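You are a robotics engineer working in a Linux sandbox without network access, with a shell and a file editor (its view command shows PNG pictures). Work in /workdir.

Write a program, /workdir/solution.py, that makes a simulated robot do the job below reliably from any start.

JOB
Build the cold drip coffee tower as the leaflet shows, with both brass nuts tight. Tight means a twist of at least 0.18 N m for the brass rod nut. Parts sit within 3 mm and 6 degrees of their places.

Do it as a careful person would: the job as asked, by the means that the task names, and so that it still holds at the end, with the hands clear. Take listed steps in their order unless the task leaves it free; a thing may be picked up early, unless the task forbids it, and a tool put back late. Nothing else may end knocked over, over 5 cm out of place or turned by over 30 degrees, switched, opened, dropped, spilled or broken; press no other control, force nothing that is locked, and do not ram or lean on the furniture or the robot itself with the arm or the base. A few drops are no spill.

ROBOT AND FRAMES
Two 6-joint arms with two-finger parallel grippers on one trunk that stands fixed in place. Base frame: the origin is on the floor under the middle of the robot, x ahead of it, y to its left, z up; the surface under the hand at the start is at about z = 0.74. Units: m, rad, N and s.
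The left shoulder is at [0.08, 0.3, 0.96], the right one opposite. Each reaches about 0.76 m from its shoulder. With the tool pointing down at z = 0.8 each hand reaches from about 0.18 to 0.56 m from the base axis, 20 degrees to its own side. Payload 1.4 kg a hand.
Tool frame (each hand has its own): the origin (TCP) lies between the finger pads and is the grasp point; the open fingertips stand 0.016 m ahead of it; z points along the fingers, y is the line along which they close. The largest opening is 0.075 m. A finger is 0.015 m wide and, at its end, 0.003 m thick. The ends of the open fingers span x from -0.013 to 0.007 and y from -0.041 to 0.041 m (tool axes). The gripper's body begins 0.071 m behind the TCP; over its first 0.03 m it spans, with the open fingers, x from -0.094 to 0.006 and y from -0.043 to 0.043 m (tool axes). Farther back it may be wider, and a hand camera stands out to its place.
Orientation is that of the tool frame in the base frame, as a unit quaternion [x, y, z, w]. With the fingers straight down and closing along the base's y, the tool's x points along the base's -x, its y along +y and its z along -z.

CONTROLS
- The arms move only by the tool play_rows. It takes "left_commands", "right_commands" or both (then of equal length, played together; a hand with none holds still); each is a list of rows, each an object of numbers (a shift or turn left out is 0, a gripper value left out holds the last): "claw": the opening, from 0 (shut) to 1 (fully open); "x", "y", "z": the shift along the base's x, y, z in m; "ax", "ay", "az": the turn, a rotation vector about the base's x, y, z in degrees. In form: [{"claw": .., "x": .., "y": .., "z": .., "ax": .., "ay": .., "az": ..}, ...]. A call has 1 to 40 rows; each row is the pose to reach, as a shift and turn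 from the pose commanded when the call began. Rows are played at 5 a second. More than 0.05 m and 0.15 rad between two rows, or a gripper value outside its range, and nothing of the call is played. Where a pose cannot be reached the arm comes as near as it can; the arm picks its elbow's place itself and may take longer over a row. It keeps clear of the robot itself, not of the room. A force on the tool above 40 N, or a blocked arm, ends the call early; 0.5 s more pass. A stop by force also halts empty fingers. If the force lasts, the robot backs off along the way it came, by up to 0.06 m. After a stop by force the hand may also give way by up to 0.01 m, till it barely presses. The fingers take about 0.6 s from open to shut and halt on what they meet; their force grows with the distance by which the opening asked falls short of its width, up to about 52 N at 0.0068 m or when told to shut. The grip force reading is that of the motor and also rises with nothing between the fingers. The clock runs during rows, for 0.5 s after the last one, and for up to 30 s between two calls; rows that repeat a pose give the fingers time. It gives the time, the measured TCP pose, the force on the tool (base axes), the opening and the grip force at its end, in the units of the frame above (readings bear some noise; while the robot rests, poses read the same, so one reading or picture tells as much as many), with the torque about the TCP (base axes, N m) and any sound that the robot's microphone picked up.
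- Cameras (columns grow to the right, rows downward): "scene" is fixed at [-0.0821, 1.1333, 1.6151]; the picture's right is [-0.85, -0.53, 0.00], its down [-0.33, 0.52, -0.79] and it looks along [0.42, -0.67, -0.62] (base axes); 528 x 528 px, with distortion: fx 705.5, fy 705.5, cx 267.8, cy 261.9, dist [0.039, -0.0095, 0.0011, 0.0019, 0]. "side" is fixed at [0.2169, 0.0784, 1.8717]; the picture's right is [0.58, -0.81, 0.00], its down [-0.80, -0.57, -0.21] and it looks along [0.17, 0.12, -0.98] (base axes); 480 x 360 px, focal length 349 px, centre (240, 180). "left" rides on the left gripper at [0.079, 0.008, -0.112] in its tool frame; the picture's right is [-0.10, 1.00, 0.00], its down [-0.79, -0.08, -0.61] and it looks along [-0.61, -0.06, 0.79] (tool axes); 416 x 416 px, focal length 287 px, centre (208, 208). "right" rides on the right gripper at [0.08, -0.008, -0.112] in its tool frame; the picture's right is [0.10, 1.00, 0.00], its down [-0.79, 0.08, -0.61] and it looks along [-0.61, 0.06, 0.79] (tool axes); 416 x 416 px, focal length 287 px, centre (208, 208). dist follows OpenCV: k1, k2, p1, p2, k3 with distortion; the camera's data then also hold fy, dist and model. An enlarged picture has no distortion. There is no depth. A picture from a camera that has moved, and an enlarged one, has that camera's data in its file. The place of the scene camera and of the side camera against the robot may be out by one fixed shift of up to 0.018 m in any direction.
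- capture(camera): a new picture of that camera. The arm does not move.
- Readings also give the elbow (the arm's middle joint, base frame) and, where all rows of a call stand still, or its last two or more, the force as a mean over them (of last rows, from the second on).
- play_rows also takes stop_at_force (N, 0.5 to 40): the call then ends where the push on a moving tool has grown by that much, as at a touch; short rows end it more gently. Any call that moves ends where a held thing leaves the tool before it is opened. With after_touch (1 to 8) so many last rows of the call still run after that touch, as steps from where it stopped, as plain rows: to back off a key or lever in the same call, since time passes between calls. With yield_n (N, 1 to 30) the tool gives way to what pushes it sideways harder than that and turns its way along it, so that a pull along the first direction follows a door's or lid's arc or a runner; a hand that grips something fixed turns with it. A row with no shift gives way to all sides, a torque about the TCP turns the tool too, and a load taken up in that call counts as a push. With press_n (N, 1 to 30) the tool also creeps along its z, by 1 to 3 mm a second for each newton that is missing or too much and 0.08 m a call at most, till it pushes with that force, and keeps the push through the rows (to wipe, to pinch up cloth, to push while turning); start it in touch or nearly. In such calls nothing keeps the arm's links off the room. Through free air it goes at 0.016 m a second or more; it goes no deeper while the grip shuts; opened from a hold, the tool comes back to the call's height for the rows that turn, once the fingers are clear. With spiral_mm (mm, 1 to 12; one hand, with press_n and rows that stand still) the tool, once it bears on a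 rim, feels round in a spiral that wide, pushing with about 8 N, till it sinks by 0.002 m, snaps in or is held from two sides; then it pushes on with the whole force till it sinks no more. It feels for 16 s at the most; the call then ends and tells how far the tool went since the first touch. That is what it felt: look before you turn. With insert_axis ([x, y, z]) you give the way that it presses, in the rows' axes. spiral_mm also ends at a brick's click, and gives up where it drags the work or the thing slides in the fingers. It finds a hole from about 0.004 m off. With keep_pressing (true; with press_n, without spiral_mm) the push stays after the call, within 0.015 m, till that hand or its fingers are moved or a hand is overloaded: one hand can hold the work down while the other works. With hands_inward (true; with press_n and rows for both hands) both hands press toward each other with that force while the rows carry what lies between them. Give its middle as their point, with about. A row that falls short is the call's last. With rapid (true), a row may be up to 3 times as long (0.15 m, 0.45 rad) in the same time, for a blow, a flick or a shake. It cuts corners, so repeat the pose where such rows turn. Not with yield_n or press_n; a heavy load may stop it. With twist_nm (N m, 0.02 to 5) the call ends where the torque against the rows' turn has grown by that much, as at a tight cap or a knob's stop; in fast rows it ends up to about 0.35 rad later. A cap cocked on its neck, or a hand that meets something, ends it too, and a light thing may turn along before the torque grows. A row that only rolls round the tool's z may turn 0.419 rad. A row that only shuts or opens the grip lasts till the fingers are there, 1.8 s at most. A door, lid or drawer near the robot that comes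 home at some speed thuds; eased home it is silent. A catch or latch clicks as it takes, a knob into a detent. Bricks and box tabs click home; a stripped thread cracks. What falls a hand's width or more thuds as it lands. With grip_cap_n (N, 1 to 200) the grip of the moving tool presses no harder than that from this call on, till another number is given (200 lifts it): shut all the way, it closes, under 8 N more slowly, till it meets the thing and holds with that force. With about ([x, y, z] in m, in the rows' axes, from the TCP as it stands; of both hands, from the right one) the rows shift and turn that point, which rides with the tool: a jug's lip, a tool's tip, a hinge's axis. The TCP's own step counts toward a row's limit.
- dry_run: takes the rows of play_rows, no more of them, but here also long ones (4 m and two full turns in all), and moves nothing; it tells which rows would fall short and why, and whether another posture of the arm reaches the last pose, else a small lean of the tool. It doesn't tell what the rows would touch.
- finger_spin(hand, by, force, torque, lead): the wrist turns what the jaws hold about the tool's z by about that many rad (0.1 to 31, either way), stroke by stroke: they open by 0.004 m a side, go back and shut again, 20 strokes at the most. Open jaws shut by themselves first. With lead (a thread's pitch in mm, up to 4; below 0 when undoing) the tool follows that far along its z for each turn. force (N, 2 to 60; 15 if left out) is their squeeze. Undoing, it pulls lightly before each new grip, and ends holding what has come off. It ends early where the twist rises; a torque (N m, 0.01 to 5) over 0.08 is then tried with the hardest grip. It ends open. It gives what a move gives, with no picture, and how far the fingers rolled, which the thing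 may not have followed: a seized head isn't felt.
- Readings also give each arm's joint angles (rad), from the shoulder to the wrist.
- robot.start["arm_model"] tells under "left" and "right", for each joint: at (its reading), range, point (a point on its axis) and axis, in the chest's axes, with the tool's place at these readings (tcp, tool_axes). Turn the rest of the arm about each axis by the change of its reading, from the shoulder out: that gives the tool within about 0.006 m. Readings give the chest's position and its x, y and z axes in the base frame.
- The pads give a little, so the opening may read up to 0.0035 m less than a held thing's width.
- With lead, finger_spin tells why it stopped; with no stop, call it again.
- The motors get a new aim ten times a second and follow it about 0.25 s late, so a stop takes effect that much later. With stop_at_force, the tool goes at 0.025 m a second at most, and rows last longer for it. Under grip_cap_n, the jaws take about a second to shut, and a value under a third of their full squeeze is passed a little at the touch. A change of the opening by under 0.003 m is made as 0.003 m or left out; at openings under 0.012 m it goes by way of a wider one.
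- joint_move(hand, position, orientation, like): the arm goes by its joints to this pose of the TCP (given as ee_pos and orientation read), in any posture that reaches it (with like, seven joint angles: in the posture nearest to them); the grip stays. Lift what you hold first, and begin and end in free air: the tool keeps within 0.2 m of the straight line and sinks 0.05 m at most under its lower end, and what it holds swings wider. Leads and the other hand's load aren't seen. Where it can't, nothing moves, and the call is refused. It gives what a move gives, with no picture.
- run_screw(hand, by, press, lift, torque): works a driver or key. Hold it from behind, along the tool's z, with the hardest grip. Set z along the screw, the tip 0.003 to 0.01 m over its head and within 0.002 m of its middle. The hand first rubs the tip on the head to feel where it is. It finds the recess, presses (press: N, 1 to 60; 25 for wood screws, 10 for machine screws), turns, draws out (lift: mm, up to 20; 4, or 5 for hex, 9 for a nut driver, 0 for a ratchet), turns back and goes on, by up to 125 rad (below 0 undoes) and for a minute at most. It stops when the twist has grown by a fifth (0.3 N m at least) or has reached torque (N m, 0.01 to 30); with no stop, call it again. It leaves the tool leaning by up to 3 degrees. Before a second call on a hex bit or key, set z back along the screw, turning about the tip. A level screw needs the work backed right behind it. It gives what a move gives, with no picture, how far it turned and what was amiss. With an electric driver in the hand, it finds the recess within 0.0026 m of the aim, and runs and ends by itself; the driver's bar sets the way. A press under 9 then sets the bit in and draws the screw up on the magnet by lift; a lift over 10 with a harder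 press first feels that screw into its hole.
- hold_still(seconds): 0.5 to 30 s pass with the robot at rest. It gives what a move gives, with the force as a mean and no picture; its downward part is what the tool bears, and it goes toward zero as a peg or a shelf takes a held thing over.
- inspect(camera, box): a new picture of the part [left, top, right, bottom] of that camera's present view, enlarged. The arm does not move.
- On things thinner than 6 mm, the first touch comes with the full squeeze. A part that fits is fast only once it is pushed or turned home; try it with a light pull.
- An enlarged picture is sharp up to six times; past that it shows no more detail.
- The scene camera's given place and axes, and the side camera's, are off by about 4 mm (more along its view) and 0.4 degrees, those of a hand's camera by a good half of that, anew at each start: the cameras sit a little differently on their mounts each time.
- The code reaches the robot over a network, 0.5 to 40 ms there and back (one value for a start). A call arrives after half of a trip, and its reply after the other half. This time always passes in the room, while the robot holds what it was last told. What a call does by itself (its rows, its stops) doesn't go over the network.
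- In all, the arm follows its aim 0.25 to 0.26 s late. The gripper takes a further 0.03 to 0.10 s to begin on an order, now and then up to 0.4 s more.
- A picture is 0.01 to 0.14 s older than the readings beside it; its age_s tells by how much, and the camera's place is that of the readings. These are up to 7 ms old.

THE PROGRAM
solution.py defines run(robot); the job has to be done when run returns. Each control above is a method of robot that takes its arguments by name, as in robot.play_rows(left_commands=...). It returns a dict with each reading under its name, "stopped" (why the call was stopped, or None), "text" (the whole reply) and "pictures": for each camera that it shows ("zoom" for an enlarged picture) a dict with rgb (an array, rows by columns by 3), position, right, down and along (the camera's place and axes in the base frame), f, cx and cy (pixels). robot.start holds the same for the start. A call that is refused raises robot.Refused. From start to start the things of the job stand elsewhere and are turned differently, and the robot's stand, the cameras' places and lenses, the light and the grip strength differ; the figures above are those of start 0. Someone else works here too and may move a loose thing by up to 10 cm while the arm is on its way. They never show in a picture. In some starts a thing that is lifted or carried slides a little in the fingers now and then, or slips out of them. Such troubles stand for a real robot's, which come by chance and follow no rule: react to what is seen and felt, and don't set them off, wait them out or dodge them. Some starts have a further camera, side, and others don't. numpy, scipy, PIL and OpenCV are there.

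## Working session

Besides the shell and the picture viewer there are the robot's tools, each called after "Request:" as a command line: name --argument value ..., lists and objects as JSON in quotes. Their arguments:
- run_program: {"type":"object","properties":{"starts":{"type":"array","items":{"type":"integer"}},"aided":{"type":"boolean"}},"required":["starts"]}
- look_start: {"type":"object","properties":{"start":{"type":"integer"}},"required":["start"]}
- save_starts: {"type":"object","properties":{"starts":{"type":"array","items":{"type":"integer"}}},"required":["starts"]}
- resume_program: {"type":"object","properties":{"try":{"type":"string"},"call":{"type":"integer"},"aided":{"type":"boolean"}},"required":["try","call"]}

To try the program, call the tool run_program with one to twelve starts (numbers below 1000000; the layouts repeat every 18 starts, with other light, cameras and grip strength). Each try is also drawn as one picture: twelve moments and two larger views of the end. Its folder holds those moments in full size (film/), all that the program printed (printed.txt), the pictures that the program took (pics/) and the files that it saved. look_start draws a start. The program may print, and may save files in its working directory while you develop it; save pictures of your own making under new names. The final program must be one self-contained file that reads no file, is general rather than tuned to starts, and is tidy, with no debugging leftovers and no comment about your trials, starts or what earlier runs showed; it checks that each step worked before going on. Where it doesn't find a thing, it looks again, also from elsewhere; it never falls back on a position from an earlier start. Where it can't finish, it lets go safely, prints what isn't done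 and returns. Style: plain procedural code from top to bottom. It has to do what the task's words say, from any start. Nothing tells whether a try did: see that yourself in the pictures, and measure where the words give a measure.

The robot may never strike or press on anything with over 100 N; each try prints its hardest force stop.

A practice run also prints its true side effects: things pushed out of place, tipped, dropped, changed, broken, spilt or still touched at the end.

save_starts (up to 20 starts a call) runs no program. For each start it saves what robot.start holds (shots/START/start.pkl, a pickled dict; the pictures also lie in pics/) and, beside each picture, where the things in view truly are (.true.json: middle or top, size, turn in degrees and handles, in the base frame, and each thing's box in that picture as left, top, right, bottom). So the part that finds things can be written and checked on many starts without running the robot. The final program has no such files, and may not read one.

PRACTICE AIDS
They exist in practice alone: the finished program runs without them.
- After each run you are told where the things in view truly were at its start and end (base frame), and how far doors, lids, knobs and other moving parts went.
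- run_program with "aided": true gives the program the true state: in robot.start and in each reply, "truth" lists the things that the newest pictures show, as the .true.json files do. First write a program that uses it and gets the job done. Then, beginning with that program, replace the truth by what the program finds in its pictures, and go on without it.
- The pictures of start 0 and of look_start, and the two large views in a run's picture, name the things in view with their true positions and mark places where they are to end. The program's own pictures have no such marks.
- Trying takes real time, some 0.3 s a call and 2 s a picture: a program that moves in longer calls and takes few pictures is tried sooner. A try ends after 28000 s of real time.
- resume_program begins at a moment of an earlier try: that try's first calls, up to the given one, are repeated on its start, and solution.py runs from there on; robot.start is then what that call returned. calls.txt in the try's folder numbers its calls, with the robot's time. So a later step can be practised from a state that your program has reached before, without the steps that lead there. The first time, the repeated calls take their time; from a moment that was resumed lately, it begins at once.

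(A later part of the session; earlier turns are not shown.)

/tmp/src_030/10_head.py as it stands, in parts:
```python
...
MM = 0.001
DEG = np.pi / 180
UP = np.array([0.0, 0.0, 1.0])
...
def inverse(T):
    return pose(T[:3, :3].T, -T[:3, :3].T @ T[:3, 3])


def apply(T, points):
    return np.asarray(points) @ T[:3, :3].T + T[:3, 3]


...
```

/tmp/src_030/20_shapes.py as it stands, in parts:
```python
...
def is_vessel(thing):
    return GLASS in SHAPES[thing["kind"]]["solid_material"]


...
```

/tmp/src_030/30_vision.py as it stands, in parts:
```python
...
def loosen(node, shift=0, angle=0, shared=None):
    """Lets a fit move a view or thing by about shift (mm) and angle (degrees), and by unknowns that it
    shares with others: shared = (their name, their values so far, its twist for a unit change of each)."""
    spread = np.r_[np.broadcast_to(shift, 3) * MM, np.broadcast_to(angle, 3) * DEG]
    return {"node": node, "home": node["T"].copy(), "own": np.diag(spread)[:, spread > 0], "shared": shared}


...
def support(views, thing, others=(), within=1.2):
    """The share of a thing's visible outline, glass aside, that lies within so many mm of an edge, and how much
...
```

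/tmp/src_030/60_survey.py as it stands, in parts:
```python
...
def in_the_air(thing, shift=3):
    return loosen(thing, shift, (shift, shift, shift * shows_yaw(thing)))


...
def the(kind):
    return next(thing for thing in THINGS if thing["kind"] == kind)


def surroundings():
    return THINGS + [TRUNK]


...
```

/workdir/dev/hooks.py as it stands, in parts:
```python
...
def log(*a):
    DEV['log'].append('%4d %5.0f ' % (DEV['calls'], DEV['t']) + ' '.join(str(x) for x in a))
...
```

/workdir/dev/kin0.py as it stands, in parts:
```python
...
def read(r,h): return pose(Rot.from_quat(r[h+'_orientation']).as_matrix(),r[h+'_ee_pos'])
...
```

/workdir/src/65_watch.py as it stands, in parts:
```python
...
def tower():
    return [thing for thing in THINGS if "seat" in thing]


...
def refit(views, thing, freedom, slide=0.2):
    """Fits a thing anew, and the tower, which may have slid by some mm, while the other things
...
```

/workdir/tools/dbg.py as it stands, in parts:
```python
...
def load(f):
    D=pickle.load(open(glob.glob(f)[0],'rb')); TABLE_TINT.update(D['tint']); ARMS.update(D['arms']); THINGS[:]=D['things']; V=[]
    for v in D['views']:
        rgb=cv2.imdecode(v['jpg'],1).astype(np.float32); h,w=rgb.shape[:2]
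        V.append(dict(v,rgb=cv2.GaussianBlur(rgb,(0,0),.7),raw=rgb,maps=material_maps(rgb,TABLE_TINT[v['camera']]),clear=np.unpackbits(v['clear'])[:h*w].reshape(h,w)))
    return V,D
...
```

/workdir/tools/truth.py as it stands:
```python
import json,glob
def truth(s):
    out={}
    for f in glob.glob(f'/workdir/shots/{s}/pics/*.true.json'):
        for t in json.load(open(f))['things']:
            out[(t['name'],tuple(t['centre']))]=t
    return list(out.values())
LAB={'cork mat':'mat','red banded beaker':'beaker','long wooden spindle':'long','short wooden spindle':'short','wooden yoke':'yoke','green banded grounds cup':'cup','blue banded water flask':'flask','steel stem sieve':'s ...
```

```bash
cd /workdir; cut -c1-170 runs/033_start135/log.txt | grep -vE "bring_observer" | head -120
```

```text
1358     0 ==== STEP 14 ('valve', 'flask', 0, 178, 193, 260) real 2373
1358     0 plan valve [581.1 -20.  740. ] ('left', 'tilt 52', True) 2.1s
1364  2334  refit valve 2 [  28.8 -124.6    0. ] lean [0. 0.] yaw -89.5 moved [-0.1 -0.2  0.   0.   0.   0. ] le 1.00/0.5 [ 0.2 -0.3  0.4] sc 0.80/1.0 [ 0.2 -0.1 -0.1] si
1366  2337  refit valve 1 [  28.9 -124.4    0. ] lean [0. 0.] yaw -89.5 moved [-0.2  0.1  0.   0.   0.   0. ] le 0.96/0.6 [-0.  -0.1  0.6]
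1368  2340  poise True 2 [-0.  -1.2  0.  -0.3  0.1 -0.1] h 6.7 el 1.36
1370  2342  dip True 2 -0.1 dq [ 0 11  0  0  0  0] lag [-4 31  6 10 -9 -4]
1371  2344  opening (0, 48) 0.0105 46.0
1372  2346 pick True
1377  2357  refit valve 2 [  0.9   2.1 274.2] lean [-0.3 -1.1] yaw -89.7 moved [-0.8 -1.5  0.5 -0.2  0.3  0. ] le 0.87/0.7 [-1.  -1.   0.2] ri 0.94/0.9 [-0.9  0.7 -1.2] s
1385  2369  poise True 8 [ 0.1  0.1 -0.   0.2 -0.3 -0.1] h 8.0 el 1.10
1388  2369  refit valve 2 [  0.7   1.8 268.4] lean [0.6 1.5] yaw -90.1 moved [-0.7 -0.3  0.4 -0.1  0.1  0. ] le 0.88/0.7 [-1.3 -1.5  0.4] ri 0.92/0.8 [-1.2  0.8 -0.9] sc 
1392  2377  poise True 4 [ 0.6  0.1  0.   0.1  0.2 -0. ] h 4.4 el 1.50
1393  2378   push [ 0.3 -0.6 -1.5] dq [ 0  4 -2  0  0  0] lag [ 9 23  1 11 10 -2] [-2.7, 0.8, 1.4]
1394  2379   push [ 0.9 -1.2 -7.2] dq [-1 16 -3  2  0  0] lag [ 9 19  3 10 10 -2] [-4.2, 2.1, -0.5]
1394  2379  dip True 2 -1.9 dq [-1 16 -3  2  0  0] lag [ 9 19  3 10 10 -2]
1395  2380   push [ 1.5 -0.5 -7.3] dq [ 1 17 -3  2  0  0] lag [-1 37  9 11  0  0] [-2.1, 1.5, 2.2]
1396  2382   push [ 1.2 -0.7 -7.7] dq [ 0 17 -2  2  0  0] lag [-1 49 16 31 -1  0] [-2.9, 2.8, 5.3]
1397  2383   push [ 0.8 -1.  -8.2] dq [-1 18 -3  4  0  2] lag [ 0 60 25 49 -1 -2] [-2.4, 1.8, 7.6]
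1398  2384   push [ 1.  -0.9 -8.7] dq [-1 19 -4  4 -1  2] lag [ 0 72 33 66 -1 -4] [-5.0, 4.7, 8.0]
1399  2385   push [ 0.8 -1.8 -9.2] dq [-3 21 -4  2 -2  3] lag [ 2 83 41 84  1 -7] [-4.1, 2.7, 11.4]
1400  2386   push [  4.3  -4.2 -10.5] dq [ -2  30  -4 -17  -1   3] lag [  1  86  49 121   2 -10] [-7.6, 5.5, 9.6]
1401  2387   push [  5.3  -5.8 -11.5] dq [ -4  35  -4 -26  -4   4] lag [  3  94  51 152   6 -14] [-4.8, 3.6, 11.2]
1402  2388   push [  6.   -6.4 -13.1] dq [ -3  42 -11 -22  -3   2] lag [  2  99  63 188   9 -15] [-4.8, 3.9, 13.3]
1403  2389   push [  7.4  -6.9 -14.5] dq [ -2  50 -18 -19  -4   2] lag [  1 104  73 216  12 -17] [-3.7, 2.1, 13.6]
1404  2390   push [  8.5  -8.6 -15.7] dq [ -4  56 -22 -24  -4   2] lag [  2 110  80 249  16 -18] [-2.8, 2.1, 15.4]
1405  2392   push [  6.6  -8.3 -24.2] dq [ -5  69 -22 -10  -4   0] lag [  4 110  85 270  20 -19] [-0.4, 1.1, 16.3]
1406  2393   push [  6.7  -7.9 -24.6] dq [ -5  70 -23  -9  -4   0] lag [  3 122  85 279  23 -19] [-2.6, 2.8, 16.1]
1407  2394   push [  7.1  -8.  -29.5] dq [ -5  79 -23  -8  -4   2] lag [  3 125  93 308  27 -21] [-3.0, 3.5, 16.9]
1408  2395   push [  7.3  -7.2 -31.3] dq [ -3  81 -21  -7  -4   2] lag [  1 136  94 320  31 -23] [-5.0, 3.7, 18.1]
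1409  2397   push [  9.1  -9.6 -19.5] dq [ -2  64 -20 -29   1  -9] lag [ -1 -24  -2  23  -5  10] [0.8, -0.9, -1.0]
1409  2397 PRESS True 17 [  9.1  -9.6 -19.5   0.2   1.    0.1]
1409  2397  lower True 17 [ 8.2 -9.2 -0.2 -1.1 -0.5  0.1] F [0.8, -0.9, -1.0]
1411  2399  opening (0.022,) 0.0216 0.1
1412  2401 put True
1415  2401  refit valve 1 [  1.1   1.1 181.4] lean [0.2 0.1] yaw -89.9 moved [-0.3  0.3  3.4 -0.2 -0.1  0. ] le 1.00/0.4 [-1.8 -0.9 -0.4] ri 0.43/0.8 [-1.4  0.9 -0.7] sc 
1415  2401  refit valve 2 [  1.4   2.9 179.4] lean [-3.8 -4.7] yaw -75.8 moved [-0.1 -0.1 -0.1  0.  -0.   0. ] le 1.00/0.4 [ 0.  -0.3 -0.2] ri 0.92/0.8 [ 0.1 -0.  -0.1] s
1419  2407  refit valve 1 [  1.   2. 180.] lean [-2.2 -2.9] yaw -75.7 moved [-1.1  0.4  2.   2.3  2.9  0. ] le 1.00/0.4 [-1.9 -1.  -0.6] ri 0.55/0.8 [-1.9  0.6 -1.5] sc 0
1419  2407  refit valve 2 [  1.6   2.9 179.5] lean [-3.9 -4.7] yaw -76.1 moved [-0.2 -0.  -0.1 -0.   0.2  0. ] le 1.00/0.4 [ 0.  -0.1 -0. ] ri 0.90/0.8 [-0.  0. -0.] sc 0
1423  2415  refit valve 1 [  1.4   1.3 181.1] lean [-0.3 -0.4] yaw -76.1 moved [ 0.1  0.7  3.1  0.3  0.4 -0. ] le 0.98/0.4 [-2.  -1.1 -0.5] ri 0.43/0.8 [-0.6  1.6  0. ] s
1423  2415  refit valve 2 [  1.7   2.4 179.6] lean [-4.  -4.3] yaw -75.9 moved [-0.1 -0.2 -0.1 -0.1 -0.  -0. ] le 1.00/0.4 [-0.  -0.2 -0. ] ri 0.94/0.8 [ 0.   0.2 -0.2] s
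1423  2415  TRUTH blue drip valve [0.457, -0.043, 0.971] [0.917, 1.025] 6 152.0
1423  2415 seated False
1423  2415 plan valve [453.5 -46.4 919.6] ('right', 'tilt 42', True) 3.8s
1429  2433  refit valve 2 [  1.4   2.4 179.6] lean [-4.  -4.3] yaw -76.0 moved [ 0.1 -0.1  0.   0.   0.   0. ] ri 0.97/0.5 [-0.9  0.3 -0.4] sc 0.97/0.8 [ 0.2 -0.1 -0.3] s
1431  2436  refit valve 1 [  1.2   1.4 179.6] lean [-4.  -4.3] yaw -75.9 moved [ 1.1 -0.3  0.   0.   0.   0. ] ri 0.97/0.7 [-0.6  0.3 -1.5]
1443  2453  poise True 12 [ 0.  -0.  -0.   1.5  0.9  1. ] h 5.5 el 1.50
1444  2454  dip True 1 -4.5 dq [ 0 21  1 -1  0  0] lag [18  7  7 13 18 17]
1445  2455  opening (0, 48) 0.0109 48.3
1445  2455  dip True 0 -10.9 dq [0 0 0 0 0 0] lag [19  3  7 12 16 26]
1446  2456   push [ 0.6 -0.  -0.2] dq [ -5   6  -8   6 -15  -9] lag [ 5 28 13  5 18  8] [-10.7, -3.7, 0.1]
1447  2458   push [ 1.3 -0.3 -0.4] dq [ -6  12 -17  15 -14 -10] lag [ 6 33 26 -2 34 17] [-10.4, -3.7, 1.7]
1448  2459   push [ 1.8 -0.8 -0.9] dq [ -7  14 -19  16 -12  -9] lag [  7  43  31 -11  47  26] [-9.4, -4.5, 4.9]
1449  2460   push [ 2.3 -1.  -1.5] dq [ -7  17 -21  17 -10  -9] lag [  8  51  39 -14  61  33] [-8.6, -2.9, 8.3]
1450  2461   push [ 3.3 -0.8 -1.9] dq [ -7  21 -25  17  -7  -7] lag [  7  58  48 -19  71  39] [-10.3, -5.8, 8.2]
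1451  2462   push [ 3.6 -1.1 -2.2] dq [ -7  21 -23  15  -5  -7] lag [  8  69  52 -23  79  45] [-8.5, -2.8, 11.7]
1452  2463   push [ 8.3  0.6 -3. ] dq [ -7  30 -26  -2   4   4] lag [ 7 71 62 -4 78 39] [-8.0, -4.1, 11.5]
1453  2464   push [12.3  2.7 -3.1] dq [ -8  34 -24 -25   5  12] lag [ 8 77 62 23 74 26] [-7.1, -4.2, 13.2]
1454  2465   push [14.   3.8 -3.7] dq [ -7  42 -31 -25   5  11] lag [ 8 81 73 58 72 14] [-7.6, -3.4, 13.2]
1455  2467   push [14.   4.  -4.5] dq [ -7  44 -32 -24   4  12] lag [ 8 89 77 87 69  1] [-8.9, -3.5, 14.5]
1456  2468   push [13.9  4.5 -5. ] dq [ -7  50 -41 -16   2  10] lag [  8  95  91 116  70 -10] [-8.8, -3.0, 15.0]
1457  2469   push [13.5  4.1 -6.3] dq [ -7  52 -40 -13   2   8] lag [  8 104  94 137  70 -19] [-7.9, -1.5, 17.4]
1458  2470   push [ 12.9   4.2 -10.4] dq [ -7  59 -40 -10  -3  -2] lag [  8 108 100 161  76 -19] [-6.5, -0.9, 18.4]
1459  2471   push [ 13.    4.8 -11.4] dq [ -6  66 -47  -3  -3  -4] lag [  7 112 109 169  81 -16] [-8.3, -3.4, 19.5]
1460  2472   push [ 12.9   4.8 -11.8] dq [ -6  67 -48  -1  -5  -4] lag [  7 122 114 177  87 -13] [-8.7, -3.3, 20.3]
1461  2473   push [ 12.1   4.5 -14.2] dq [ -6  70 -47   2  -5  -4] lag [  7 130 118 190  96 -11] [-8.3, -3.4, 21.7]
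1462  2474   push [ 12.5   4.2 -14.8] dq [ -7  72 -48   3  -5  -4] lag [  8 139 125 199 104  -8] [-8.3, -3.2, 23.0]
1463  2476   push [ 12.5   4.1 -15.3] dq [ -7  73 -48   3  -5  -5] lag [  8 149 131 210 112  -4] [-9.6, -3.0, 24.6]
1464  2477   push [ 11.8   4.7 -16.1] dq [ -4  75 -48   5  -4  -5] lag [  6 158 138 220 119  -1] [-10.1, -4.7, 24.9]
1465  2478   push [ 12.2   4.4 -16.8] dq [ -5  77 -49   5  -3  -6] lag [  7 167 145 229 126   3] [-12.0, -6.0, 27.0]
1466  2479   push [ 12.3   4.3 -17.1] dq [ -6  77 -48   5  -3  -4] lag [  8 178 152 238 132   6] [-8.3, -2.3, 30.8]
1467  2481   push [16.9  4.6  0.2] dq [-17  62 -76   6 -28 -23] lag [ 11 -32  27  -1  25  19] [0.9, 1.6, 1.9]
1467  2481 PRESS True 22 [16.9  4.6  0.2  0.6 -0.3  1.1]
1469  2483  opening (0.022,) 0.0218 0.0
1473  2485  refit valve 2 [ -0.3   1.  180.3] lean [ 1.9 -6.7] yaw -74.9 moved [-0.6 -0.4  2.3 -1.8  6.7 -0. ] ri 0.94/0.4 [-1.6  1.5 -0. ] sc 0.97/0.8 [ 0.3  0.2 -0.5] s
1478  2493  refit valve 2 [ -0.3   0.7 180.1] lean [ 1.8 -6.5] yaw -74.8 moved [-0.5 -0.1  2.1 -1.7  6.5  0. ] le 0.94/0.8 [-0.6 -0.9 -1.7] ri 0.96/0.4 [-1.4  1.5  0.1] s
1483  2499  refit valve 2 [  0.1   0.4 181.7] lean [-1. -2.] yaw -74.8 moved [0.  0.  3.7 1.1 2.  0. ] le 0.33/0.8 [-0.2 -1.5 -0.3] ri 0.73/0.4 [-1.9  1.7 -0.3] sc 0.71/0
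1483  2499  refit valve 2 [ -0.2   0.7 179.8] lean [ 1.7 -6.4] yaw -74.9 moved [-0.1  0.   0.1  0.1  0.2 -0. ] le 0.92/0.8 [ 0. -0. -0.] ri 0.96/0.4 [ 0.5 -0.2  0.2] sc 0
1483  2499  TRUTH blue drip valve [0.46, -0.04, 0.971] [0.917, 1.025] 7 154.0
1483  2499 seated False
1483  2499 plan valve [455.7 -47.9 919.8] ('right', 'tilt 42', True) 3.7s
1489  2517  refit valve 2 [ -0.6   1.2 179.8] lean [ 1.7 -6.4] yaw -75.0 moved [-0.5 -0.3  0.   0.   0.   0. ] ri 0.97/0.5 [-0.8  0.5 -0.8] sc 0.97/0.8 [ 0.3  0.1 -0.4] s
1491  2520  refit valve 1 [ -0.6   0.1 179.8] lean [ 1.7 -6.4] yaw -75.0 moved [ 1.1 -0.1  0.   0.   0.   0. ] ri 0.96/0.7 [-1.2  1.8 -0.8]
1505  2539  poise True 14 [ 1.1  1.2 -0.   1.7  1.1  0.8] h 5.7 el 1.43
1506  2540  dip True 1 -7.7 dq [ 0 27  4 -3 -2 -2] lag [17  2  2 10 18 19]
1507  2541  opening (0, 48) 0.0107 48.2
1507  2541  dip True 0 -11.2 dq [0 0 0 0 0 0] lag [17 -1  7  4 17 22]
1508  2542   push [ 0.8 -0.1 -0.2] dq [ -7   9 -13  11 -21 -10] lag [ 8 27 18  0 22 10] [-10.4, -3.6, 0.0]
1509  2544   push [ 1.2 -0.5 -0.7] dq [ -7   9 -12  10 -17 -11] lag [ 7 38 19 -6 39 21] [-9.4, -3.0, 3.2]
1510  2545   push [ 2.  -0.9 -1.5] dq [ -8  13 -16  12 -15  -9] lag [ 9 45 30 -3 56 29] [-8.0, -2.8, 4.5]
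1511  2546   push [ 3.9 -1.  -2. ] dq [ -9  19 -22  12 -10  -6] lag [10 50 40 -5 66 34] [-8.6, -4.5, 5.9]
1512  2547   push [ 6.4 -0.  -2.5] dq [ -9  25 -25   4  -5   1] lag [10 55 47 -1 72 33] [-9.1, -4.2, 7.0]
1513  2548   push [ 7.4  0.3 -2.9] dq [ -9  28 -27   2  -3   5] lag [10 64 52  5 76 27] [-8.5, -5.2, 9.4]
1514  2549   push [ 7.8  0.4 -3.3] dq [ -9  30 -27   1  -3   3] lag [10 73 58 17 80 23] [-10.6, -4.8, 9.6]
1515  2550   push [ 8.1  0.7 -3.8] dq [ -9  32 -29   1  -1   3] lag [ 9 82 67 29 82 20] [-9.8, -4.1, 13.6]
1516  2552   push [ 8.7  0.9 -4.1] dq [ -8  34 -31   1  -1   3] lag [ 9 91 75 41 83 16] [-8.8, -3.6, 15.1]
1517  2553   push [10.   1.1 -4.6] dq [ -9  39 -36   1   2   3] lag [10 98 85 53 82 12] [-8.0, -3.5, 17.0]
1518  2554   push [11.5  1.6 -4.9] dq [ -8  44 -41  -1   6   4] lag [  9 104  94  63  77   8] [-7.0, -2.9, 18.7]
1519  2555   push [11.9  2.2 -7.2] dq [ -7  50 -41  -2   6   5] lag [  8 110  99  74  71   3] [-7.4, -2.9, 19.8]
1520  2556   push [ 12.7   2.5 -10.3] dq [ -8  57 -42  -4   6   3] lag [  9 114 103  86  66  -1] [-8.7, -3.9, 19.8]
1521  2557   push [ 13.7   2.6 -10.6] dq [ -8  61 -45  -4   6   0] lag [ 10 122 109  96  60  -1] [-8.6, -5.1, 21.1]
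1522  2558   push [ 14.8   3.5 -12. ] dq [ -8  67 -48  -7   4  -5] lag [ 10 127 117 114  57   3] [-8.4, -4.4, 21.3]
1523  2560   push [ 25.9  11.4 -15.6] dq [ -8  89 -47 -67  -1  -5] lag [  9 115 120 188  59   8] [-4.3, -1.6, 20.2]
1524  2561   push [ 38.3  18.3 -17.8] dq [  -8  114  -53 -126    2   -4] lag [ 10 102 118 298  56  13] [-1.3, 2.1, 16.8]
1525  2562   push [ 38.6  18.8 -19.4] dq [  -8  122  -63 -116    2   -4] lag [  9 105 120 396  54  17] [0.2, 2.0, 15.8]
1526  2563 STOPPED stopped in row 4 (right hand): the arm was blocked; the commanded pose is now the measured one
1526  2563   push [ 42.9  21.5 -10.4] dq [  -5  130 -101 -103   11    0] lag [0 0 0 0 0 0] [2.1, 1.5, 3.4]
1527  2566   push [43.3 21.6 -8.8] dq [  -5  129 -103 -103   11    0] lag [  0 -38   2   1   0   0] [8.4, 5.6, 2.8]
1527  2566 PRESS True 20 [43.3 21.6 -8.8  1.9 -4.  -0.7]
1529  2568  opening (0.022,) 0.0216 0.0
1530  2570 plan valve [506.2 -22.5 911.7] ('right', 'tilt 46', True) 3.3s
1535  2576  found False [508.3 -22.9 963.7] [ 0. -0.  1.] 0.08
1535  2576 find_again False
1535  2576  refit valve 0 [ 25.3 -47.6 171.7] lean [-0.3 -2.4] yaw -75.6 moved [-1.8 -0.2  0.   0.   0.   0. ] ri 0.16/0.4 [-1.2 -0.1 -0.1] sc 0.10/0.9 [ 0.3  0.1 -0.4] s
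1536  2579 pick False
1540  2583  found False [506.5 -23.  963.7] [ 0. -0.  1.] 0.09
1540  2583 find_again False
1551  2590 Traceback (most recent call last):
  File "solution.py", line 2584, in _
    try: g(Spy(robot))
         ~^^^^^^^^^^^^
```

```bash
cd /workdir && cat > tools/presses.py <<'E'
import sys,glob,re
for f in sorted(sum([glob.glob('runs/%s_*/log.txt'%r) for r in sys.argv[1:]],[])):
    L=open(f).read().split('\n'); out=[]; on=False; z0=None; done=0
    for i,l in enumerate(L):
        if 'push [' in l:
            n=[float(x) for x in re.findall(r'-?\d+\.?\d*',l.split('push')[1])]
            if on: out.append('%.0f:%.0f'%(n[-1],z0-n[2]))
            last=n
        if ' dip ' in l and 'push' in L[i-1]: on=True; z0=last[2]; d=l.split()[5]
        if 'PRESS' in l:
            r=[x for x in L[i:i+8] if 'refit valve' in x][:1]
            print(f[5:17],'dip',d,' '.join(out),'xy',last[:2], r and r[0].split('valve')[1].split('yaw')[0].replace('  ',' ')); break
E
python3 tools/presses.py 028 029 030 032 033
```

```text
028_start100 dip 0.6 4:0 4:5 6:5 6:6 9:7 10:7 10:10 12:16 0:11 xy [4.0, 5.1]  2 [ 0.3  0.4 180.1] lean [ 1.5 -2. ] 
028_start106 dip 0.8 4:6 2:10 3:13 3:13 6:14 7:14 9:15 2:12 xy [1.6, 2.3]  2 [ 0.5  2.2 178.2] lean [-0.1 0.1] 
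028_start90/ dip -0.5 0:3 2:3 2:3 4:4 7:4 10:4 11:5 13:5 10:15 -0:13 xy [8.8, -2.6]  2 [ -0.9  0.9 178.1] lean [0. 0.] 
028_start91/ dip -2.0 0:0 1:0 6:0 7:1 10:2 10:2 11:3 12:14 -1:12 xy [5.3, 2.8]  2 [ -1.  1.1 179. ] lean [ 1. -2.7] 
028_start92/ dip 0.6 0:11 2:14 3:14 7:15 10:16 2:13 xy [2.2, 1.5]  2 [ -2.1 -1. 177.6] lean [0.2 0.3] 
028_start93/ dip 0.3 4:3 5:3 5:4 7:5 10:6 11:7 13:8 12:21 -2:15 xy [3.0, 2.9]  2 [ -0.3  0.5 178.1] lean [0.2 0.2] 
028_start96/ dip -3.0 1:0 1:1 4:2 7:2 7:3 8:5 9:9 10:13 -1:8 xy [4.0, 4.1]  2 [ -1.1 -1.4 180.1] lean [ 1.8 -2.3] 
028_start97/ dip 0.4 3:3 6:4 6:4 6:5 8:6 10:8 9:15 -2:10 xy [4.4, 4.7]  2 [ 0.4  0.1 180.9] lean [ 2.3 -2. ] 
029_start103 dip 1.0 1:7 0:14 2:14 4:15 4:15 8:16 -0:13 xy [2.2, 2.7]  2 [ -0.1  0.6 178.2] lean [0.1 0. ] 
029_start104 dip -0.3 0:2 3:2 6:3 6:3 8:4 9:4 11:5 12:10 13:11 12:16 15:16 1:12 xy [4.0, 3.8]  2 [ -0.2 -0.2 178.5] lean [-0.  0.2] 
029_start95/ dip -1.0 0:5 1:9 1:12 0:13 3:13 4:13 6:14 8:14 1:12 xy [5.1, -2.2]  2 [ -0.9  1.6 178.1] lean [ 0.2 -0. ] 
029_start98/ dip -1.6 2:1 2:1 6:1 4:2 8:2 10:4 10:9 11:10 12:13 12:14 1:11 xy [4.3, -2.9]  2 [ -0.7 -0.8 178.4] lean [-0.4 0.3] 
029_start99/ dip 1.4 -2:8 0:14 2:14 1:15 3:15 5:16 1:13 xy [2.5, 3.0]  2 [ -0.5  1.1 178.3] lean [0.1 0.1] 
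030_start102 dip 1.4 2:4 2:4 5:5 6:5 8:6 8:11 10:12 11:15 12:16 15:16 16:17 18:20 19:21 20:22 -1:14 xy [3.4, 3.7]  2 [ 0.4  0. 178.3] lean [ 0.2 -0.3] 
030_start109 dip 0.0 0:3 2:3 6:3 6:4 7:4 11:4 11:7 11:14 12:15 0:13 xy [4.1, 2.2]  2 [ -0.5 -0.2 178.2] lean [ 0.4 -0.1] 
030_start112 dip -0.1 2:4 3:5 4:5 8:6 8:6 10:7 10:9 11:17 12:17 -1:13 xy [5.4, 4.9]  2 [ -1.5  1.4 179.1] lean [ 1.7 -1.6] 
030_start119 dip -0.6 1:2 3:2 6:2 6:2 7:3 11:4 10:8 12:10 12:14 12:15 2:12 xy [5.1, 3.5]  2 [ -0.3 -1. 178.5] lean [ 0.1 -0.6] 
030_start121 dip -2.6 4:0 6:1 7:2 8:2 9:3 10:4 11:6 11:9 12:15 14:16 14:18 -2:10 xy [8.3, -5.5]  2 [ 1.8 -0.2 178.9] lean [-1.2 -3.7] 
030_start125 dip 0.9 2:3 4:3 6:4 7:4 9:4 10:5 11:7 14:9 12:13 13:15 16:15 18:16 18:19 18:20 -1:13 xy [5.4, 2.2]  2 [ 0.7 -0.2 178.4] lean [-0.2 -0.1] 
032_start126 dip 0.8 2:3 2:3 3:4 3:4 6:6 7:11 8:11 8:15 9:15 -0:13 xy [4.4, -1.1]  2 [ 0.5 -0.3 178.4] lean [0.4 0.2] 
032_start128 dip 0.2 3:12 4:13 5:14 7:14 9:15 -0:13 xy [1.5, 1.8]  2 [ -1.  1.7 177.8] lean [0.2 0.3] 
032_start129 dip -0.2 2:3 5:4 7:5 10:5 8:16 9:17 -2:13 xy [2.8, 3.3]  2 [ -1.3  0.6 178.2] lean [-0.1 0. ] 
032_start131 dip -0.8 -1:2 0:3 1:3 4:3 5:4 6:6 5:7 8:9 7:11 8:13 8:14 8:16 10:18 10:19 1:12 xy [7.6, -1.6]  2 [ -0.8 -0.3 178.3] lean [-0.7 -0.4] 
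032_start132 dip -0.3 -1:2 1:3 2:4 5:5 6:11 6:13 8:15 9:16 1:11 xy [5.4, 3.3]  2 [ -0.6  0.1 178.8] lean [ 1. -0.9] 
032_start133 dip 1.0 2:11 2:14 3:14 6:15 7:16 8:17 -0:13 xy [3.2, 1.9]  2 [ -0.9 -1.2 178.2] lean [-0.1 0.1] 
032_start135 dip -0.2 0:2 3:2 4:2 7:3 9:3 12:4 13:4 16:6 18:8 17:11 19:13 19:19 20:20 -2:10 xy [3.8, -5.3]  2 [ -0.4  1.1 180.5] lean [-0.3 -0.7] 
032_start136 dip 1.0 3:3 4:4 4:5 7:5 9:7 9:13 9:16 12:17 0:13 xy [3.1, 3.0]  2 [ 0.5  1.1 178.3] lean [-0. 0.] 
033_start135 dip -1.9 2:0 5:0 8:1 8:1 11:2 10:3 11:4 13:6 14:7 15:8 16:17 16:17 17:22 18:24 -1:12 xy [9.1, -9.6]  1 [ 1.1  1.1 181.4] lean [0.2 0.1] 
```

```bash
cd /workdir && grep -n -A48 "^def loosen(" src/30_vision.py; cat > /tmp/a.py <<'E'
exec(open('/workdir/tools/dbg.py').read())
import re
for f in sorted(glob.glob('runs/028_*/log.txt')+glob.glob('runs/029_*/log.txt')+glob.glob('runs/03[023]_*/log.txt')):
    m=re.search(r'(\d+) +\d+ PRESS',open(f).read())
    if not m: continue
    n=int(m[1]); fs=sorted(glob.glob(f[:-7]+'v*_valve.pkl')); k=sum(int(x.split('/v')[-1][:4])<n for x in fs)
    out=f[5:17]
    for x in fs[k-1:k+1]:
        V,D=load(x); p=D['thing']
        refit(V,p,in_the_air(p),0.2); B=inverse(the('base')['T']); F=B@the('flask')['T']
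        out+=' | flask %s lean %s sup %.2f valve %s'%(apply(F,[0,0,.012])[:2]/MM,F[:2,2]/DEG,support(V,the('flask'),surroundings())[0],(B@p['T'])[:2,3]/MM)
    print(out)
E
python3 /tmp/a.py
```

```text
235:def loosen(node, shift=0, angle=0, shared=None):
236-    """Lets a fit move a view or thing by about shift (mm) and angle (degrees), and by unknowns that it
237-    shares with others: shared = (their name, their values so far, its twist for a unit change of each)."""
238-    spread = np.r_[np.broadcast_to(shift, 3) * MM, np.broadcast_to(angle, 3) * DEG]
239-    return {"node": node, "home": node["T"].copy(), "own": np.diag(spread)[:, spread > 0], "shared": shared}
240-
241-
242-def match_edges(views, things, reach, others):
243-    matches = []
244-    for view in views:
245-        hiding = [thing for thing in without(others, *things) + things if thing is TRUNK or in_sight(view, thing)]
246-        for thing in things:
247-            if in_sight(view, thing):
248-                pixels = max(2, int(round(reach * pixels_per_mm(view, thing))))
249-                match = find_edges(view, outline(view, thing, hiding), pixels)
250-                if match and len(match["points"]) > 3:
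251-                    match["local"] = apply(inverse(thing["T"]), match["points"])
252-                    matches.append((view, thing, match, pixels))
253-    return matches
254-
255-
256-def fit(views, things, loose, reaches, others=()):
257-    """Moves the loose views and things till the outlines lie on the pictures' edges.
258-    reaches: how far (mm) each round seeks the edges. Returns the changes of the shared unknowns."""
259-    prior, shared, links = np.zeros(0), {}, {}
260-    for item in loose:
261-        index, basis = len(prior) + np.arange(item["own"].shape[1]), item["own"]
262-        prior = np.r_[prior, np.zeros(len(index))]
263-        if item["shared"]:
264-            name, values, common = item["shared"]
265-            if name not in shared:
266-                shared[name] = len(prior) + np.arange(len(values))
267-                prior = np.r_[prior, -values]
268-            index, basis = np.r_[index, shared[name]], np.c_[basis, common]
269-        links[id(item["node"])] = index, basis
270-    fixed = np.zeros(0, int), np.zeros((6, 0))
271-    x = np.zeros(len(prior))
272-    for reach in reaches:
273-        matches = match_edges(views, things, reach, others)
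274-        for share in (1.0, 0.6, 0.45):
275-            H, g = np.eye(len(prior)), prior.copy()
276-            moved = {id(item["node"]): twist_between(item["home"], item["node"]["T"]) for item in loose}
277-            for view, thing, match, pixels in matches:
278-                (i, A), (j, B) = links.get(id(thing), fixed), links.get(id(view), fixed)
279-                basis, index = np.block([[A, np.zeros_like(B)], [np.zeros_like(A), B]]), np.r_[i, j]
280-                normal, gradient = edge_equations(view, thing, match, share * pixels)
281-                so_far = np.r_[moved.get(id(thing), np.zeros(6)), moved.get(id(view), np.zeros(6))]
282-                H[np.ix_(index, index)] += basis.T @ normal @ basis
283-                g[index] += basis.T @ (gradient + normal @ so_far)
028_start100 | flask [-0.43  0.24] lean [-0.49  0.19] sup 0.84 valve [0.04 0.84] | flask [-0.03  0.23] lean [-0.28  0.08] sup 0.86 valve [0.31 0.45]
028_start106 | flask [-0.04  0.87] lean [0.1  0.56] sup 0.85 valve [0.42 1.32] | flask [0.26 1.04] lean [-0.02  0.42] sup 0.87 valve [0.49 2.21]
028_start90/ | flask [-0.27  0.12] lean [-0.09 -0.24] sup 0.89 valve [-0.32  1.6 ] | flask [-0.64  0.44] lean [-0.09 -0.09] sup 0.89 valve [-1.    0.94]
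028_start91/ | flask [ 0.17 -0.47] lean [ 0.15 -0.28] sup 0.86 valve [-0.78 -0.29] | flask [-0.15  0.18] lean [-0.04  0.07] sup 0.87 valve [-0.97  1.1 ]
028_start92/ | flask [-0.21 -0.23] lean [-0.13 -0.11] sup 0.88 valve [-0.38  0.81] | flask [-0.52 -0.32] lean [-0.36 -0.08] sup 0.87 valve [-2.13 -1.08]
028_start93/ | flask [0.21 0.33] lean [-0.08  0.37] sup 0.88 valve [-0.14  0.97] | flask [-0.36  0.96] lean [-0.45  0.25] sup 0.87 valve [-0.38  0.47]
028_start96/ | flask [-0.7  -0.51] lean [-0.25 -0.16] sup 0.90 valve [-1.21  0.41] | flask [-0.52 -0.55] lean [-0.24 -0.14] sup 0.89 valve [-1.12 -1.37]
028_start97/ | flask [-0.09  0.39] lean [-0.02 -0.15] sup 0.84 valve [0.01 1.12] | flask [0.19 0.43] lean [ 0.07 -0.03] sup 0.85 valve [0.41 0.04]
029_start103 | flask [-0.02  0.17] lean [0.17 0.17] sup 0.82 valve [-0.64  1.09] | flask [0.17 0.32] lean [0.1  0.17] sup 0.84 valve [-0.14  0.65]
029_start104 | flask [0.02 0.49] lean [-0.2   0.31] sup 0.85 valve [-0.02  1.26] | flask [0.25 0.36] lean [-0.37  0.4 ] sup 0.86 valve [-0.19 -0.24]
029_start95/ | flask [-0.33  0.29] lean [-0.09  0.11] sup 0.89 valve [0.54 1.37] | flask [-0.47  0.53] lean [-0.07  0.15] sup 0.88 valve [-0.98  1.66]
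029_start98/ | flask [-0.15  0.42] lean [-0.27  0.1 ] sup 0.84 valve [0.24 1.05] | flask [-0.32  0.14] lean [-0.31 -0.08] sup 0.86 valve [-0.75 -0.81]
029_start99/ | flask [0.66 0.21] lean [0.11 0.14] sup 0.89 valve [0.78 1.21] | flask [0.15 0.44] lean [-0.09  0.28] sup 0.89 valve [-0.53  1.13]
030_start102 | flask [-0.19 -0.26] lean [-0.28 -0.01] sup 0.88 valve [-0.8   0.94] | flask [-0.28  0.1 ] lean [-0.19  0.13] sup 0.88 valve [0.43 0.01]
030_start109 | flask [0.08 0.33] lean [0.05 0.1 ] sup 0.92 valve [-0.68  0.39] | flask [-0.17  0.51] lean [-0.04  0.08] sup 0.90 valve [-0.38 -0.18]
030_start112 | flask [-0.62  0.67] lean [-0.3   0.26] sup 0.91 valve [-0.77  1.37] | flask [-0.49  0.32] lean [-0.51  0.36] sup 0.88 valve [-1.57  1.4 ]
030_start119 | flask [-0.43 -0.11] lean [-0.26 -0.03] sup 0.82 valve [-0.29  1.14] | flask [-0.17  0.02] lean [-0.34 -0.04] sup 0.85 valve [-0.23 -0.96]
030_start121 | flask [ 0.75 -0.08] lean [0.45 0.01] sup 0.85 valve [1.2  0.58] | flask [ 0.78 -0.15] lean [ 0.38 -0.23] sup 0.78 valve [ 1.85 -0.25]
030_start125 | flask [0.02 0.37] lean [-0.38  0.39] sup 0.84 valve [-0.5   0.39] | flask [0.   0.26] lean [-0.18  0.31] sup 0.88 valve [ 0.66 -0.19]
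032_start126 | flask [0.68 0.17] lean [0.43 0.44] sup 0.84 valve [1.28 0.66] | flask [0.87 0.32] lean [0.19 0.31] sup 0.86 valve [ 0.52 -0.29]
032_start128 | flask [-0.7   0.55] lean [-0.37  0.12] sup 0.87 valve [-0.76  1.48] | flask [-0.55  0.7 ] lean [-0.28  0.25] sup 0.87 valve [-0.93  1.67]
032_start129 | flask [0.36 0.15] lean [0.32 0.04] sup 0.87 valve [-0.52  0.44] | flask [-0.23  0.27] lean [-0.06  0.02] sup 0.87 valve [-1.34  0.55]
032_start131 | flask [-0.51  0.55] lean [-0.3   0.06] sup 0.89 valve [0.9  2.55] | flask [-0.85  0.61] lean [-0.14 -0.03] sup 0.89 valve [-0.84 -0.25]
032_start132 | flask [-0.09  0.39] lean [0.05 0.08] sup 0.90 valve [-0.13  0.89] | flask [0.1  0.28] lean [-0.08  0.07] sup 0.89 valve [-0.5   0.04]
032_start133 | flask [ 0.18 -0.61] lean [ 0.19 -0.27] sup 0.89 valve [0.34 0.19] | flask [-0.09 -0.7 ] lean [-0.03 -0.14] sup 0.88 valve [-0.86 -1.28]
032_start135 | flask [0.44 0.85] lean [0.31 0.6 ] sup 0.81 valve [0.62 1.95] | flask [0.29 1.11] lean [0.22 0.22] sup 0.81 valve [-0.5   1.19]
032_start136 | flask [-0.19  0.47] lean [-0.68  0.57] sup 0.82 valve [-0.09  0.75] | flask [-0.21  0.73] lean [-0.39  0.32] sup 0.85 valve [0.52 1.17]
033_start135 | flask [0.73 1.05] lean [0.21 0.62] sup 0.83 valve [0.73 1.83] | flask [0.62 1.07] lean [0.32 0.37] sup 0.81 valve [1.14 1.14]
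```

```bash
cd /workdir && sed -n 200,233p src/30_vision.py; sed -n 73,88p src/20_shapes.py; cat > /tmp/a.py <<'E'
exec(open('/workdir/tools/dbg.py').read())
import re
def loosen_tower(shift):
    base, loose = the("base")["T"], []
    for thing in tower():
        thing["T"] = base @ thing["seat"]
        basis = np.eye(6)[:, [0, 1, 5]]
        basis[:3, 2] = np.cross(UP, thing["T"][:3, 3] - base[:3, 3])
        slack = np.array([1, 1, 0]) * (thing["kind"] != "base")
        shared = "tower", np.zeros(3), basis * [MM, MM, 0.6 * DEG] * shift
        loose.append(loosen(thing, slack*(S if is_vessel(thing) else O), slack * A*is_vessel(thing), shared))
    return loose
P=[(.5,.5,.5),(1.5,0,.5),(3,0,.5),(1.5,0,.3)]; R=[]
for f in sorted(glob.glob('runs/028_*/log.txt')+glob.glob('runs/029_*/log.txt')+glob.glob('runs/03[023]_*/log.txt')):
    m=re.search(r'(\d+) +\d+ PRESS',open(f).read())
    if not m: continue
    n=int(m[1]); fs=sorted(glob.glob(f[:-7]+'v*_valve.pkl')); k=sum(int(x.split('/v')[-1][:4])<n for x in fs)
    r=[]
    for x in fs[k-1:k+1]:
      for S,A,O in P:
        V,D=load(x); p=D['thing']
        refit(V,p,in_the_air(p),0.2); B=inverse(the('base')['T']); F=B@the('flask')['T']
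        r.append(np.r_[apply(F,[0,0,.012])[:2]/MM,(B@p['T'])[:2,3]/MM])
    r=np.array(r).reshape(2,len(P),4); R.append(r); print(f[5:17],r[0,1].round(1),r[1,1].round(1),'aim miss',(r[0,0,:2]-r[0,1,:2]).round(1))
R=np.array(R)
for j,p in enumerate(P):
    d=R[:,1,j,2:]-R[:,1,j,:2]; e=R[:,1,j,:2]-R[:,0,j,:2]; print(p,'after: valve-flask',d.mean(0),d.std(0),'flask after-before',e.mean(0),e.std(0),'flask',R[:,0,j,:2].mean(0),R[:,0,j,:2].std(0))
E
python3 /tmp/a.py
```

```text
    colour = sum(sample(view["rgb"], line + k * beside) for k in (-1, 0, 1)) / 3
    slope = np.linalg.norm(colour[:, 4:-2] - colour[:, 2:-4], axis=2) / 2
    member = by_material(view, material, line)
    inside = np.maximum(member[:, 1:-7], (member[:, 2:-6] + member[:, 3:-5]) / 2)
    outside = np.minimum(member[:, 7:-1], member[:, 8:])
    change = np.maximum(inside - outside * np.where(np.isin(material, (GREY, WHITE, STONE)), 0.7, 1)[:, None],
                        0.35 * inside * ramp(slope[:, 1:-1], 6, 12) * (material[:, None] != GLASS))
    # Steel mirrors its surroundings: any edge will do, but not so far off as a rod's other side.
    close = np.abs(steps[4:-4]) < 1 + 2.2 * MM * view["f"] / np.linalg.norm(points - view["T"][:3, 3], axis=1)[:, None]
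    change = np.where(material[:, None] == STEEL, 0.6 * inside * close, change)
    peak = (slope[:, 1:-1] >= slope[:, :-2]) & (slope[:, 1:-1] > slope[:, 2:]) & (slope[:, 1:-1] > 3) & (change > 0.25)
    score = peak * sample(view["clear"], line[:, 4:-4]) * change * np.sqrt(slope[:, 1:-1])
    best = (score / (1 + (steps[4:-4] / reach) ** 2)).argmax(1)
    rows = np.arange(len(best))
    before, top, after = (slope[rows, best + k] for k in range(3))
    offset = best - reach + 0.5 * (after - before) / np.maximum(2 * top - before - after, 1e-3)
    found = score[rows, best] > 0
    return {"points": points[found], "outward": outward[found], "material": material[found], "asked": len(points),
            "offset": offset[found], "pixels": (places + offset[:, None] * outward)[found]}


def edge_equations(view, thing, match, scale):
    """Robust normal equations for the twists of the thing and of the camera."""
    points = apply(thing["T"], match["local"])
    R, eye = view["T"][:3, :3], view["T"][:3, 3]
    local = (points - eye) @ R
    outward = match["outward"]
    error = ((match["pixels"] - project(view, points)) * outward).sum(1)
    pull = np.c_[outward, -(outward * local[:, :2]).sum(1) / local[:, 2]] @ R.T * view["f"] / local[:, 2:]
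    J = np.c_[pull, np.cross(points - thing["T"][:3, 3], pull), -pull, -np.cross(points - eye, pull)]
    noise = 1.5 ** 2 + (0.6 * MM * view["f"] / local[:, 2]) ** 2
    weight = 1 / (1 + (error / scale) ** 2) ** 2 / noise
    return (J.T * weight) @ J, (J.T * weight) @ error


def spindle(h):
    return lathe([(4.6, 0), (13, 0), (13, 7), (9.3, 11), (10.2, h / 2), (9.3, h - 11), (13, h - 7), (13, h),
                  (4.6, h)], WOOD)


def vessel(radius, height, band, colour, neck):
    return shape(radius, height, tube(radius, radius + 0.3, band, band + 4.4, colour),
                 tube(radius - 2, radius, 15, height, GLASS), tube(0, neck, 0, 15, GLASS))


def fingertip(side):
    corners = [(-24.7, 37.5, -9.6), (-15.7, 37.5, 2.9), (-3.2, 37.5, 15.7), (5.8, 37.5, 15.7), (5.8, 39.8, 15.7),
               (6.3, 43.8, -9.6)]
    return sheet(np.array(corners) * [1, side, 1], 0.7, DARK)

028_start100 [-1.   0.5  0.   0.9] [-0.3  0.4  0.3  0.5] aim miss [ 0.6 -0.3]
028_start106 [0.2 1.6 0.5 1.4] [0.4 1.7 0.6 2.3] aim miss [-0.2 -0.7]
028_start90/ [-0.5 -0.  -0.4  1.7] [-0.9  0.4 -1.1  1. ] aim miss [0.2 0.1]
028_start91/ [ 0.3 -0.8 -0.8 -0.3] [-0.3  0.3 -1.   1.1] aim miss [-0.2  0.3]
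028_start92/ [-0.4 -0.4 -0.4  0.9] [-1.  -0.5 -2.2 -1.1] aim miss [0.2 0.1]
028_start93/ [ 0.1  0.9 -0.2  1. ] [-1.   1.5 -0.5  0.6] aim miss [ 0.1 -0.6]
028_start96/ [-1.3 -1.  -1.4  0.2] [-1.  -0.9 -1.2 -1.5] aim miss [0.6 0.5]
028_start97/ [-0.2  0.3 -0.   1.2] [0.3 0.5 0.4 0.1] aim miss [0.1 0.1]
029_start103 [ 0.2  0.4 -0.7  1.1] [ 0.3  0.6 -0.1  0.7] aim miss [-0.2 -0.3]
029_start104 [-0.2  0.9 -0.   1.3] [-0.2  1.  -0.2 -0.1] aim miss [ 0.2 -0.4]
029_start95/ [-0.6  0.6  0.4  1.5] [-0.7  0.8 -1.1  1.8] aim miss [ 0.3 -0.3]
029_start98/ [-0.4  0.7  0.3  1.2] [-0.6  0.1 -0.7 -0.7] aim miss [ 0.3 -0.2]
029_start99/ [0.9 0.4 0.9 1.2] [ 0.   0.8 -0.5  1.1] aim miss [-0.3 -0.2]
030_start102 [-0.5 -0.3 -0.8  0.9] [-0.5  0.2  0.4  0. ] aim miss [0.3 0.1]
030_start109 [ 0.2  0.5 -0.6  0.4] [-0.3  0.7 -0.5 -0.1] aim miss [-0.1 -0.1]
030_start112 [-1.3  1.2 -0.9  1.5] [-1.2  0.8 -1.7  1.5] aim miss [ 0.7 -0.5]
030_start119 [-0.7 -0.2 -0.3  1.2] [-0.5 -0.1 -0.2 -1. ] aim miss [0.3 0. ]
030_start121 [ 1.4 -0.1  1.2  0.6] [ 1.4 -0.5  2.  -0.3] aim miss [-0.7  0. ]
030_start125 [-0.5  1.  -0.5  0.4] [-0.2  0.7  0.7 -0.1] aim miss [ 0.5 -0.6]
032_start126 [1.5 0.8 1.5 0.7] [ 1.3  0.7  0.7 -0.3] aim miss [-0.8 -0.7]
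032_start128 [-1.2  0.7 -0.8  1.5] [-1.   1.  -1.   1.7] aim miss [ 0.5 -0.2]
032_start129 [ 0.7  0.2 -0.5  0.4] [-0.4  0.3 -1.4  0.6] aim miss [-0.4 -0.1]
032_start131 [-1.   0.7  0.8  2.6] [-1.1  0.7 -0.9 -0.1] aim miss [ 0.5 -0.2]
032_start132 [-0.1  0.5 -0.1  0.9] [ 0.   0.4 -0.4  0. ] aim miss [-0.  -0.2]
032_start133 [ 0.4 -1.   0.3  0.1] [-0.1 -1.  -0.9 -1.4] aim miss [-0.2  0.4]
032_start135 [0.8 1.8 0.6 2.1] [ 0.5  1.6 -0.6  1.4] aim miss [-0.3 -0.9]
032_start136 [-1.1  1.2 -0.1  0.8] [-0.7  1.2  0.6  1.2] aim miss [ 0.9 -0.8]
033_start135 [0.9 2.  0.7 2. ] [1.  1.8 1.1 1.3] aim miss [-0.2 -1. ]
(0.5, 0.5, 0.5) after: valve-flask [-0.24 -0.03] [0.62 0.68] flask after-before [-0.06  0.1 ] [0.28 0.23] flask [-0.03  0.24] [0.41 0.4 ]
(1.5, 0, 0.5) after: valve-flask [-0.1  -0.19] [0.61 0.61] flask after-before [-0.12  0.07] [0.46 0.34] flask [-0.12  0.48] [0.78 0.75]
(3, 0, 0.5) after: valve-flask [-0.1  -0.19] [0.61 0.61] flask after-before [-0.12  0.07] [0.47 0.35] flask [-0.13  0.49] [0.8  0.77]
(1.5, 0, 0.3) after: valve-flask [-0.1  -0.19] [0.61 0.62] flask after-before [-0.13  0.06] [0.45 0.34] flask [-0.13  0.5 ] [0.75 0.73]
```

```bash
cd /workdir && cat > tools/drift.py <<'E'
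import sys,glob,pickle,numpy as np,re
np.set_printoptions(linewidth=200)
for d in sorted(sum([glob.glob('runs/'+a) for a in sys.argv[1:]],[])):
    M=pickle.load(open(d+'/moves.pkl','rb')); print(d,'joint_moves',[l.split()[0] for l in open(d+'/calls.txt') if 'joint_move' in l], [l[:4].strip()+l[15:22] for l in open(d+'/log.txt') if 'TEXT' in l or 'STOPPED' in l])
    for h in ('left','right'):
        A=[m for m in M if m['hand']==h and m['free']]; out=[]
        for k in range(0,2400,300):
            B=[m for m in A if k<=m['call']<k+300]
            if len(B)<8: continue
            e=np.array([m['q1']-m['path'][-1] for m in B]); w=np.array([np.sign(m['path'][-1]-(m['path'][-2] if len(m['path'])>1 else m['q0'])) for m in B]); big=np.array([len(m['path'])>6 for m in B])
            if big.sum()>2: out.append('%d:%s'%(k,' '.join('%d'%x for x in (np.median(e[big],0)*1e3).round())))
        print('  ',h[0],' | '.join(out))
E
python3 tools/drift.py '032_*'
```

```text
runs/032_start126 joint_moves ['1', '3'] []
   l 0:-1 -1 2 -4 0 -4 | 300:-3 1 -3 2 -3 -8 | 600:-4 -1 2 -6 0 -3 | 900:-4 0 1 -4 -1 -2
   r 0:2 -1 0 3 0 1 | 300:3 -2 0 0 0 3 | 900:0 1 -5 4 -4 -3
runs/032_start128 joint_moves ['1', '3'] []
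   l 0:0 -1 0 -1 1 3 | 300:1 -3 5 -3 -1 -4 | 600:-3 -5 3 -5 -3 -1 | 900:-4 -5 3 -2 -1 -2
   r 0:-1 0 0 -2 0 1 | 300:1 -1 1 -1 0 -4 | 900:0 -1 1 -1 -5 -2
runs/032_start129 joint_moves ['1', '3', '122', '496'] ['121PED sto', '121 heard:', '495PED sto']
   l 0:0 0 1 -1 -1 5 | 300:7 0 0 1 0 5 | 600:5 -1 -4 1 7 6 | 900:2 -5 4 -6 6 6 | 1200:-1 6 -5 5 -3 5
   r 0:0 1 -1 1 -3 -1 | 300:-2 -2 0 0 -5 -3 | 600:1 -2 3 0 1 -3 | 900:0 3 -6 6 0 -6 | 1200:2 -2 -2 1 2 6
runs/032_start131 joint_moves ['1', '4'] []
   l 0:0 0 2 1 2 5 | 300:-1 -1 1 2 1 -3 | 600:-2 -2 -2 1 0 -7 | 900:-3 2 -10 6 -1 -7 | 1200:-4 0 -4 6 -3 -8
   r 0:2 0 1 0 1 1 | 300:1 2 -1 1 3 -2 | 1200:3 -1 -1 0 5 -3
runs/032_start132 joint_moves ['1', '3'] []
   l 0:1 -1 1 -4 0 2 | 300:-3 -5 4 -2 -2 -6 | 600:-5 -4 0 1 3 -4 | 900:-5 -5 8 3 2 -8 | 1200:-5 -6 10 -6 1 -6
   r 0:0 0 -1 0 -1 0 | 300:1 2 -2 0 -1 1 | 900:0 1 -4 -2 -1 2
runs/032_start133 joint_moves ['1', '3', '399'] ['398PED sto']
   l 0:0 -1 1 -2 -1 -1 | 300:8 12 -11 9 11 17 | 600:10 5 -10 -1 13 18 | 900:11 -2 4 -13 15 20 | 1200:12 8 4 -15 17 21
   r 0:0 0 2 0 4 0 | 300:0 0 1 1 6 3 | 600:0 0 -1 0 -2 -1 | 1200:1 -2 0 1 -1 -1
runs/032_start135 joint_moves ['1', '3', '125', '676', '1273'] ['124PED sto', '675PED sto', '675 heard:', '1272PED sto']
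   l 0:0 2 1 -1 4 3 | 300:14 2 4 -13 17 18 | 600:-2 -2 2 -7 2 2 | 900:-2 -3 7 -10 0 0 | 1200:-2 1 2 1 0 -7 | 1500:0 -1 3 -3 -1 -2 | 1800:-1 -2 5 -3 -1 -2
   r 0:0 -1 1 -1 1 7 | 300:4 2 0 0 6 8 | 600:-2 10 -8 2 -4 -4 | 900:-5 16 -28 17 -2 -13 | 1200:-8 18 -19 7 -12 -16
runs/032_start136 joint_moves ['1', '3'] []
   l 0:-1 1 -2 0 -1 1 | 300:0 0 -1 6 -4 -2 | 600:-2 1 -7 2 -2 1 | 900:-4 0 1 2 -2 -5
   r 0:0 0 0 0 0 1 | 300:1 -1 1 3 1 -1 | 600:0 0 0 1 1 2 | 900:0 -1 3 -3 1 0
```

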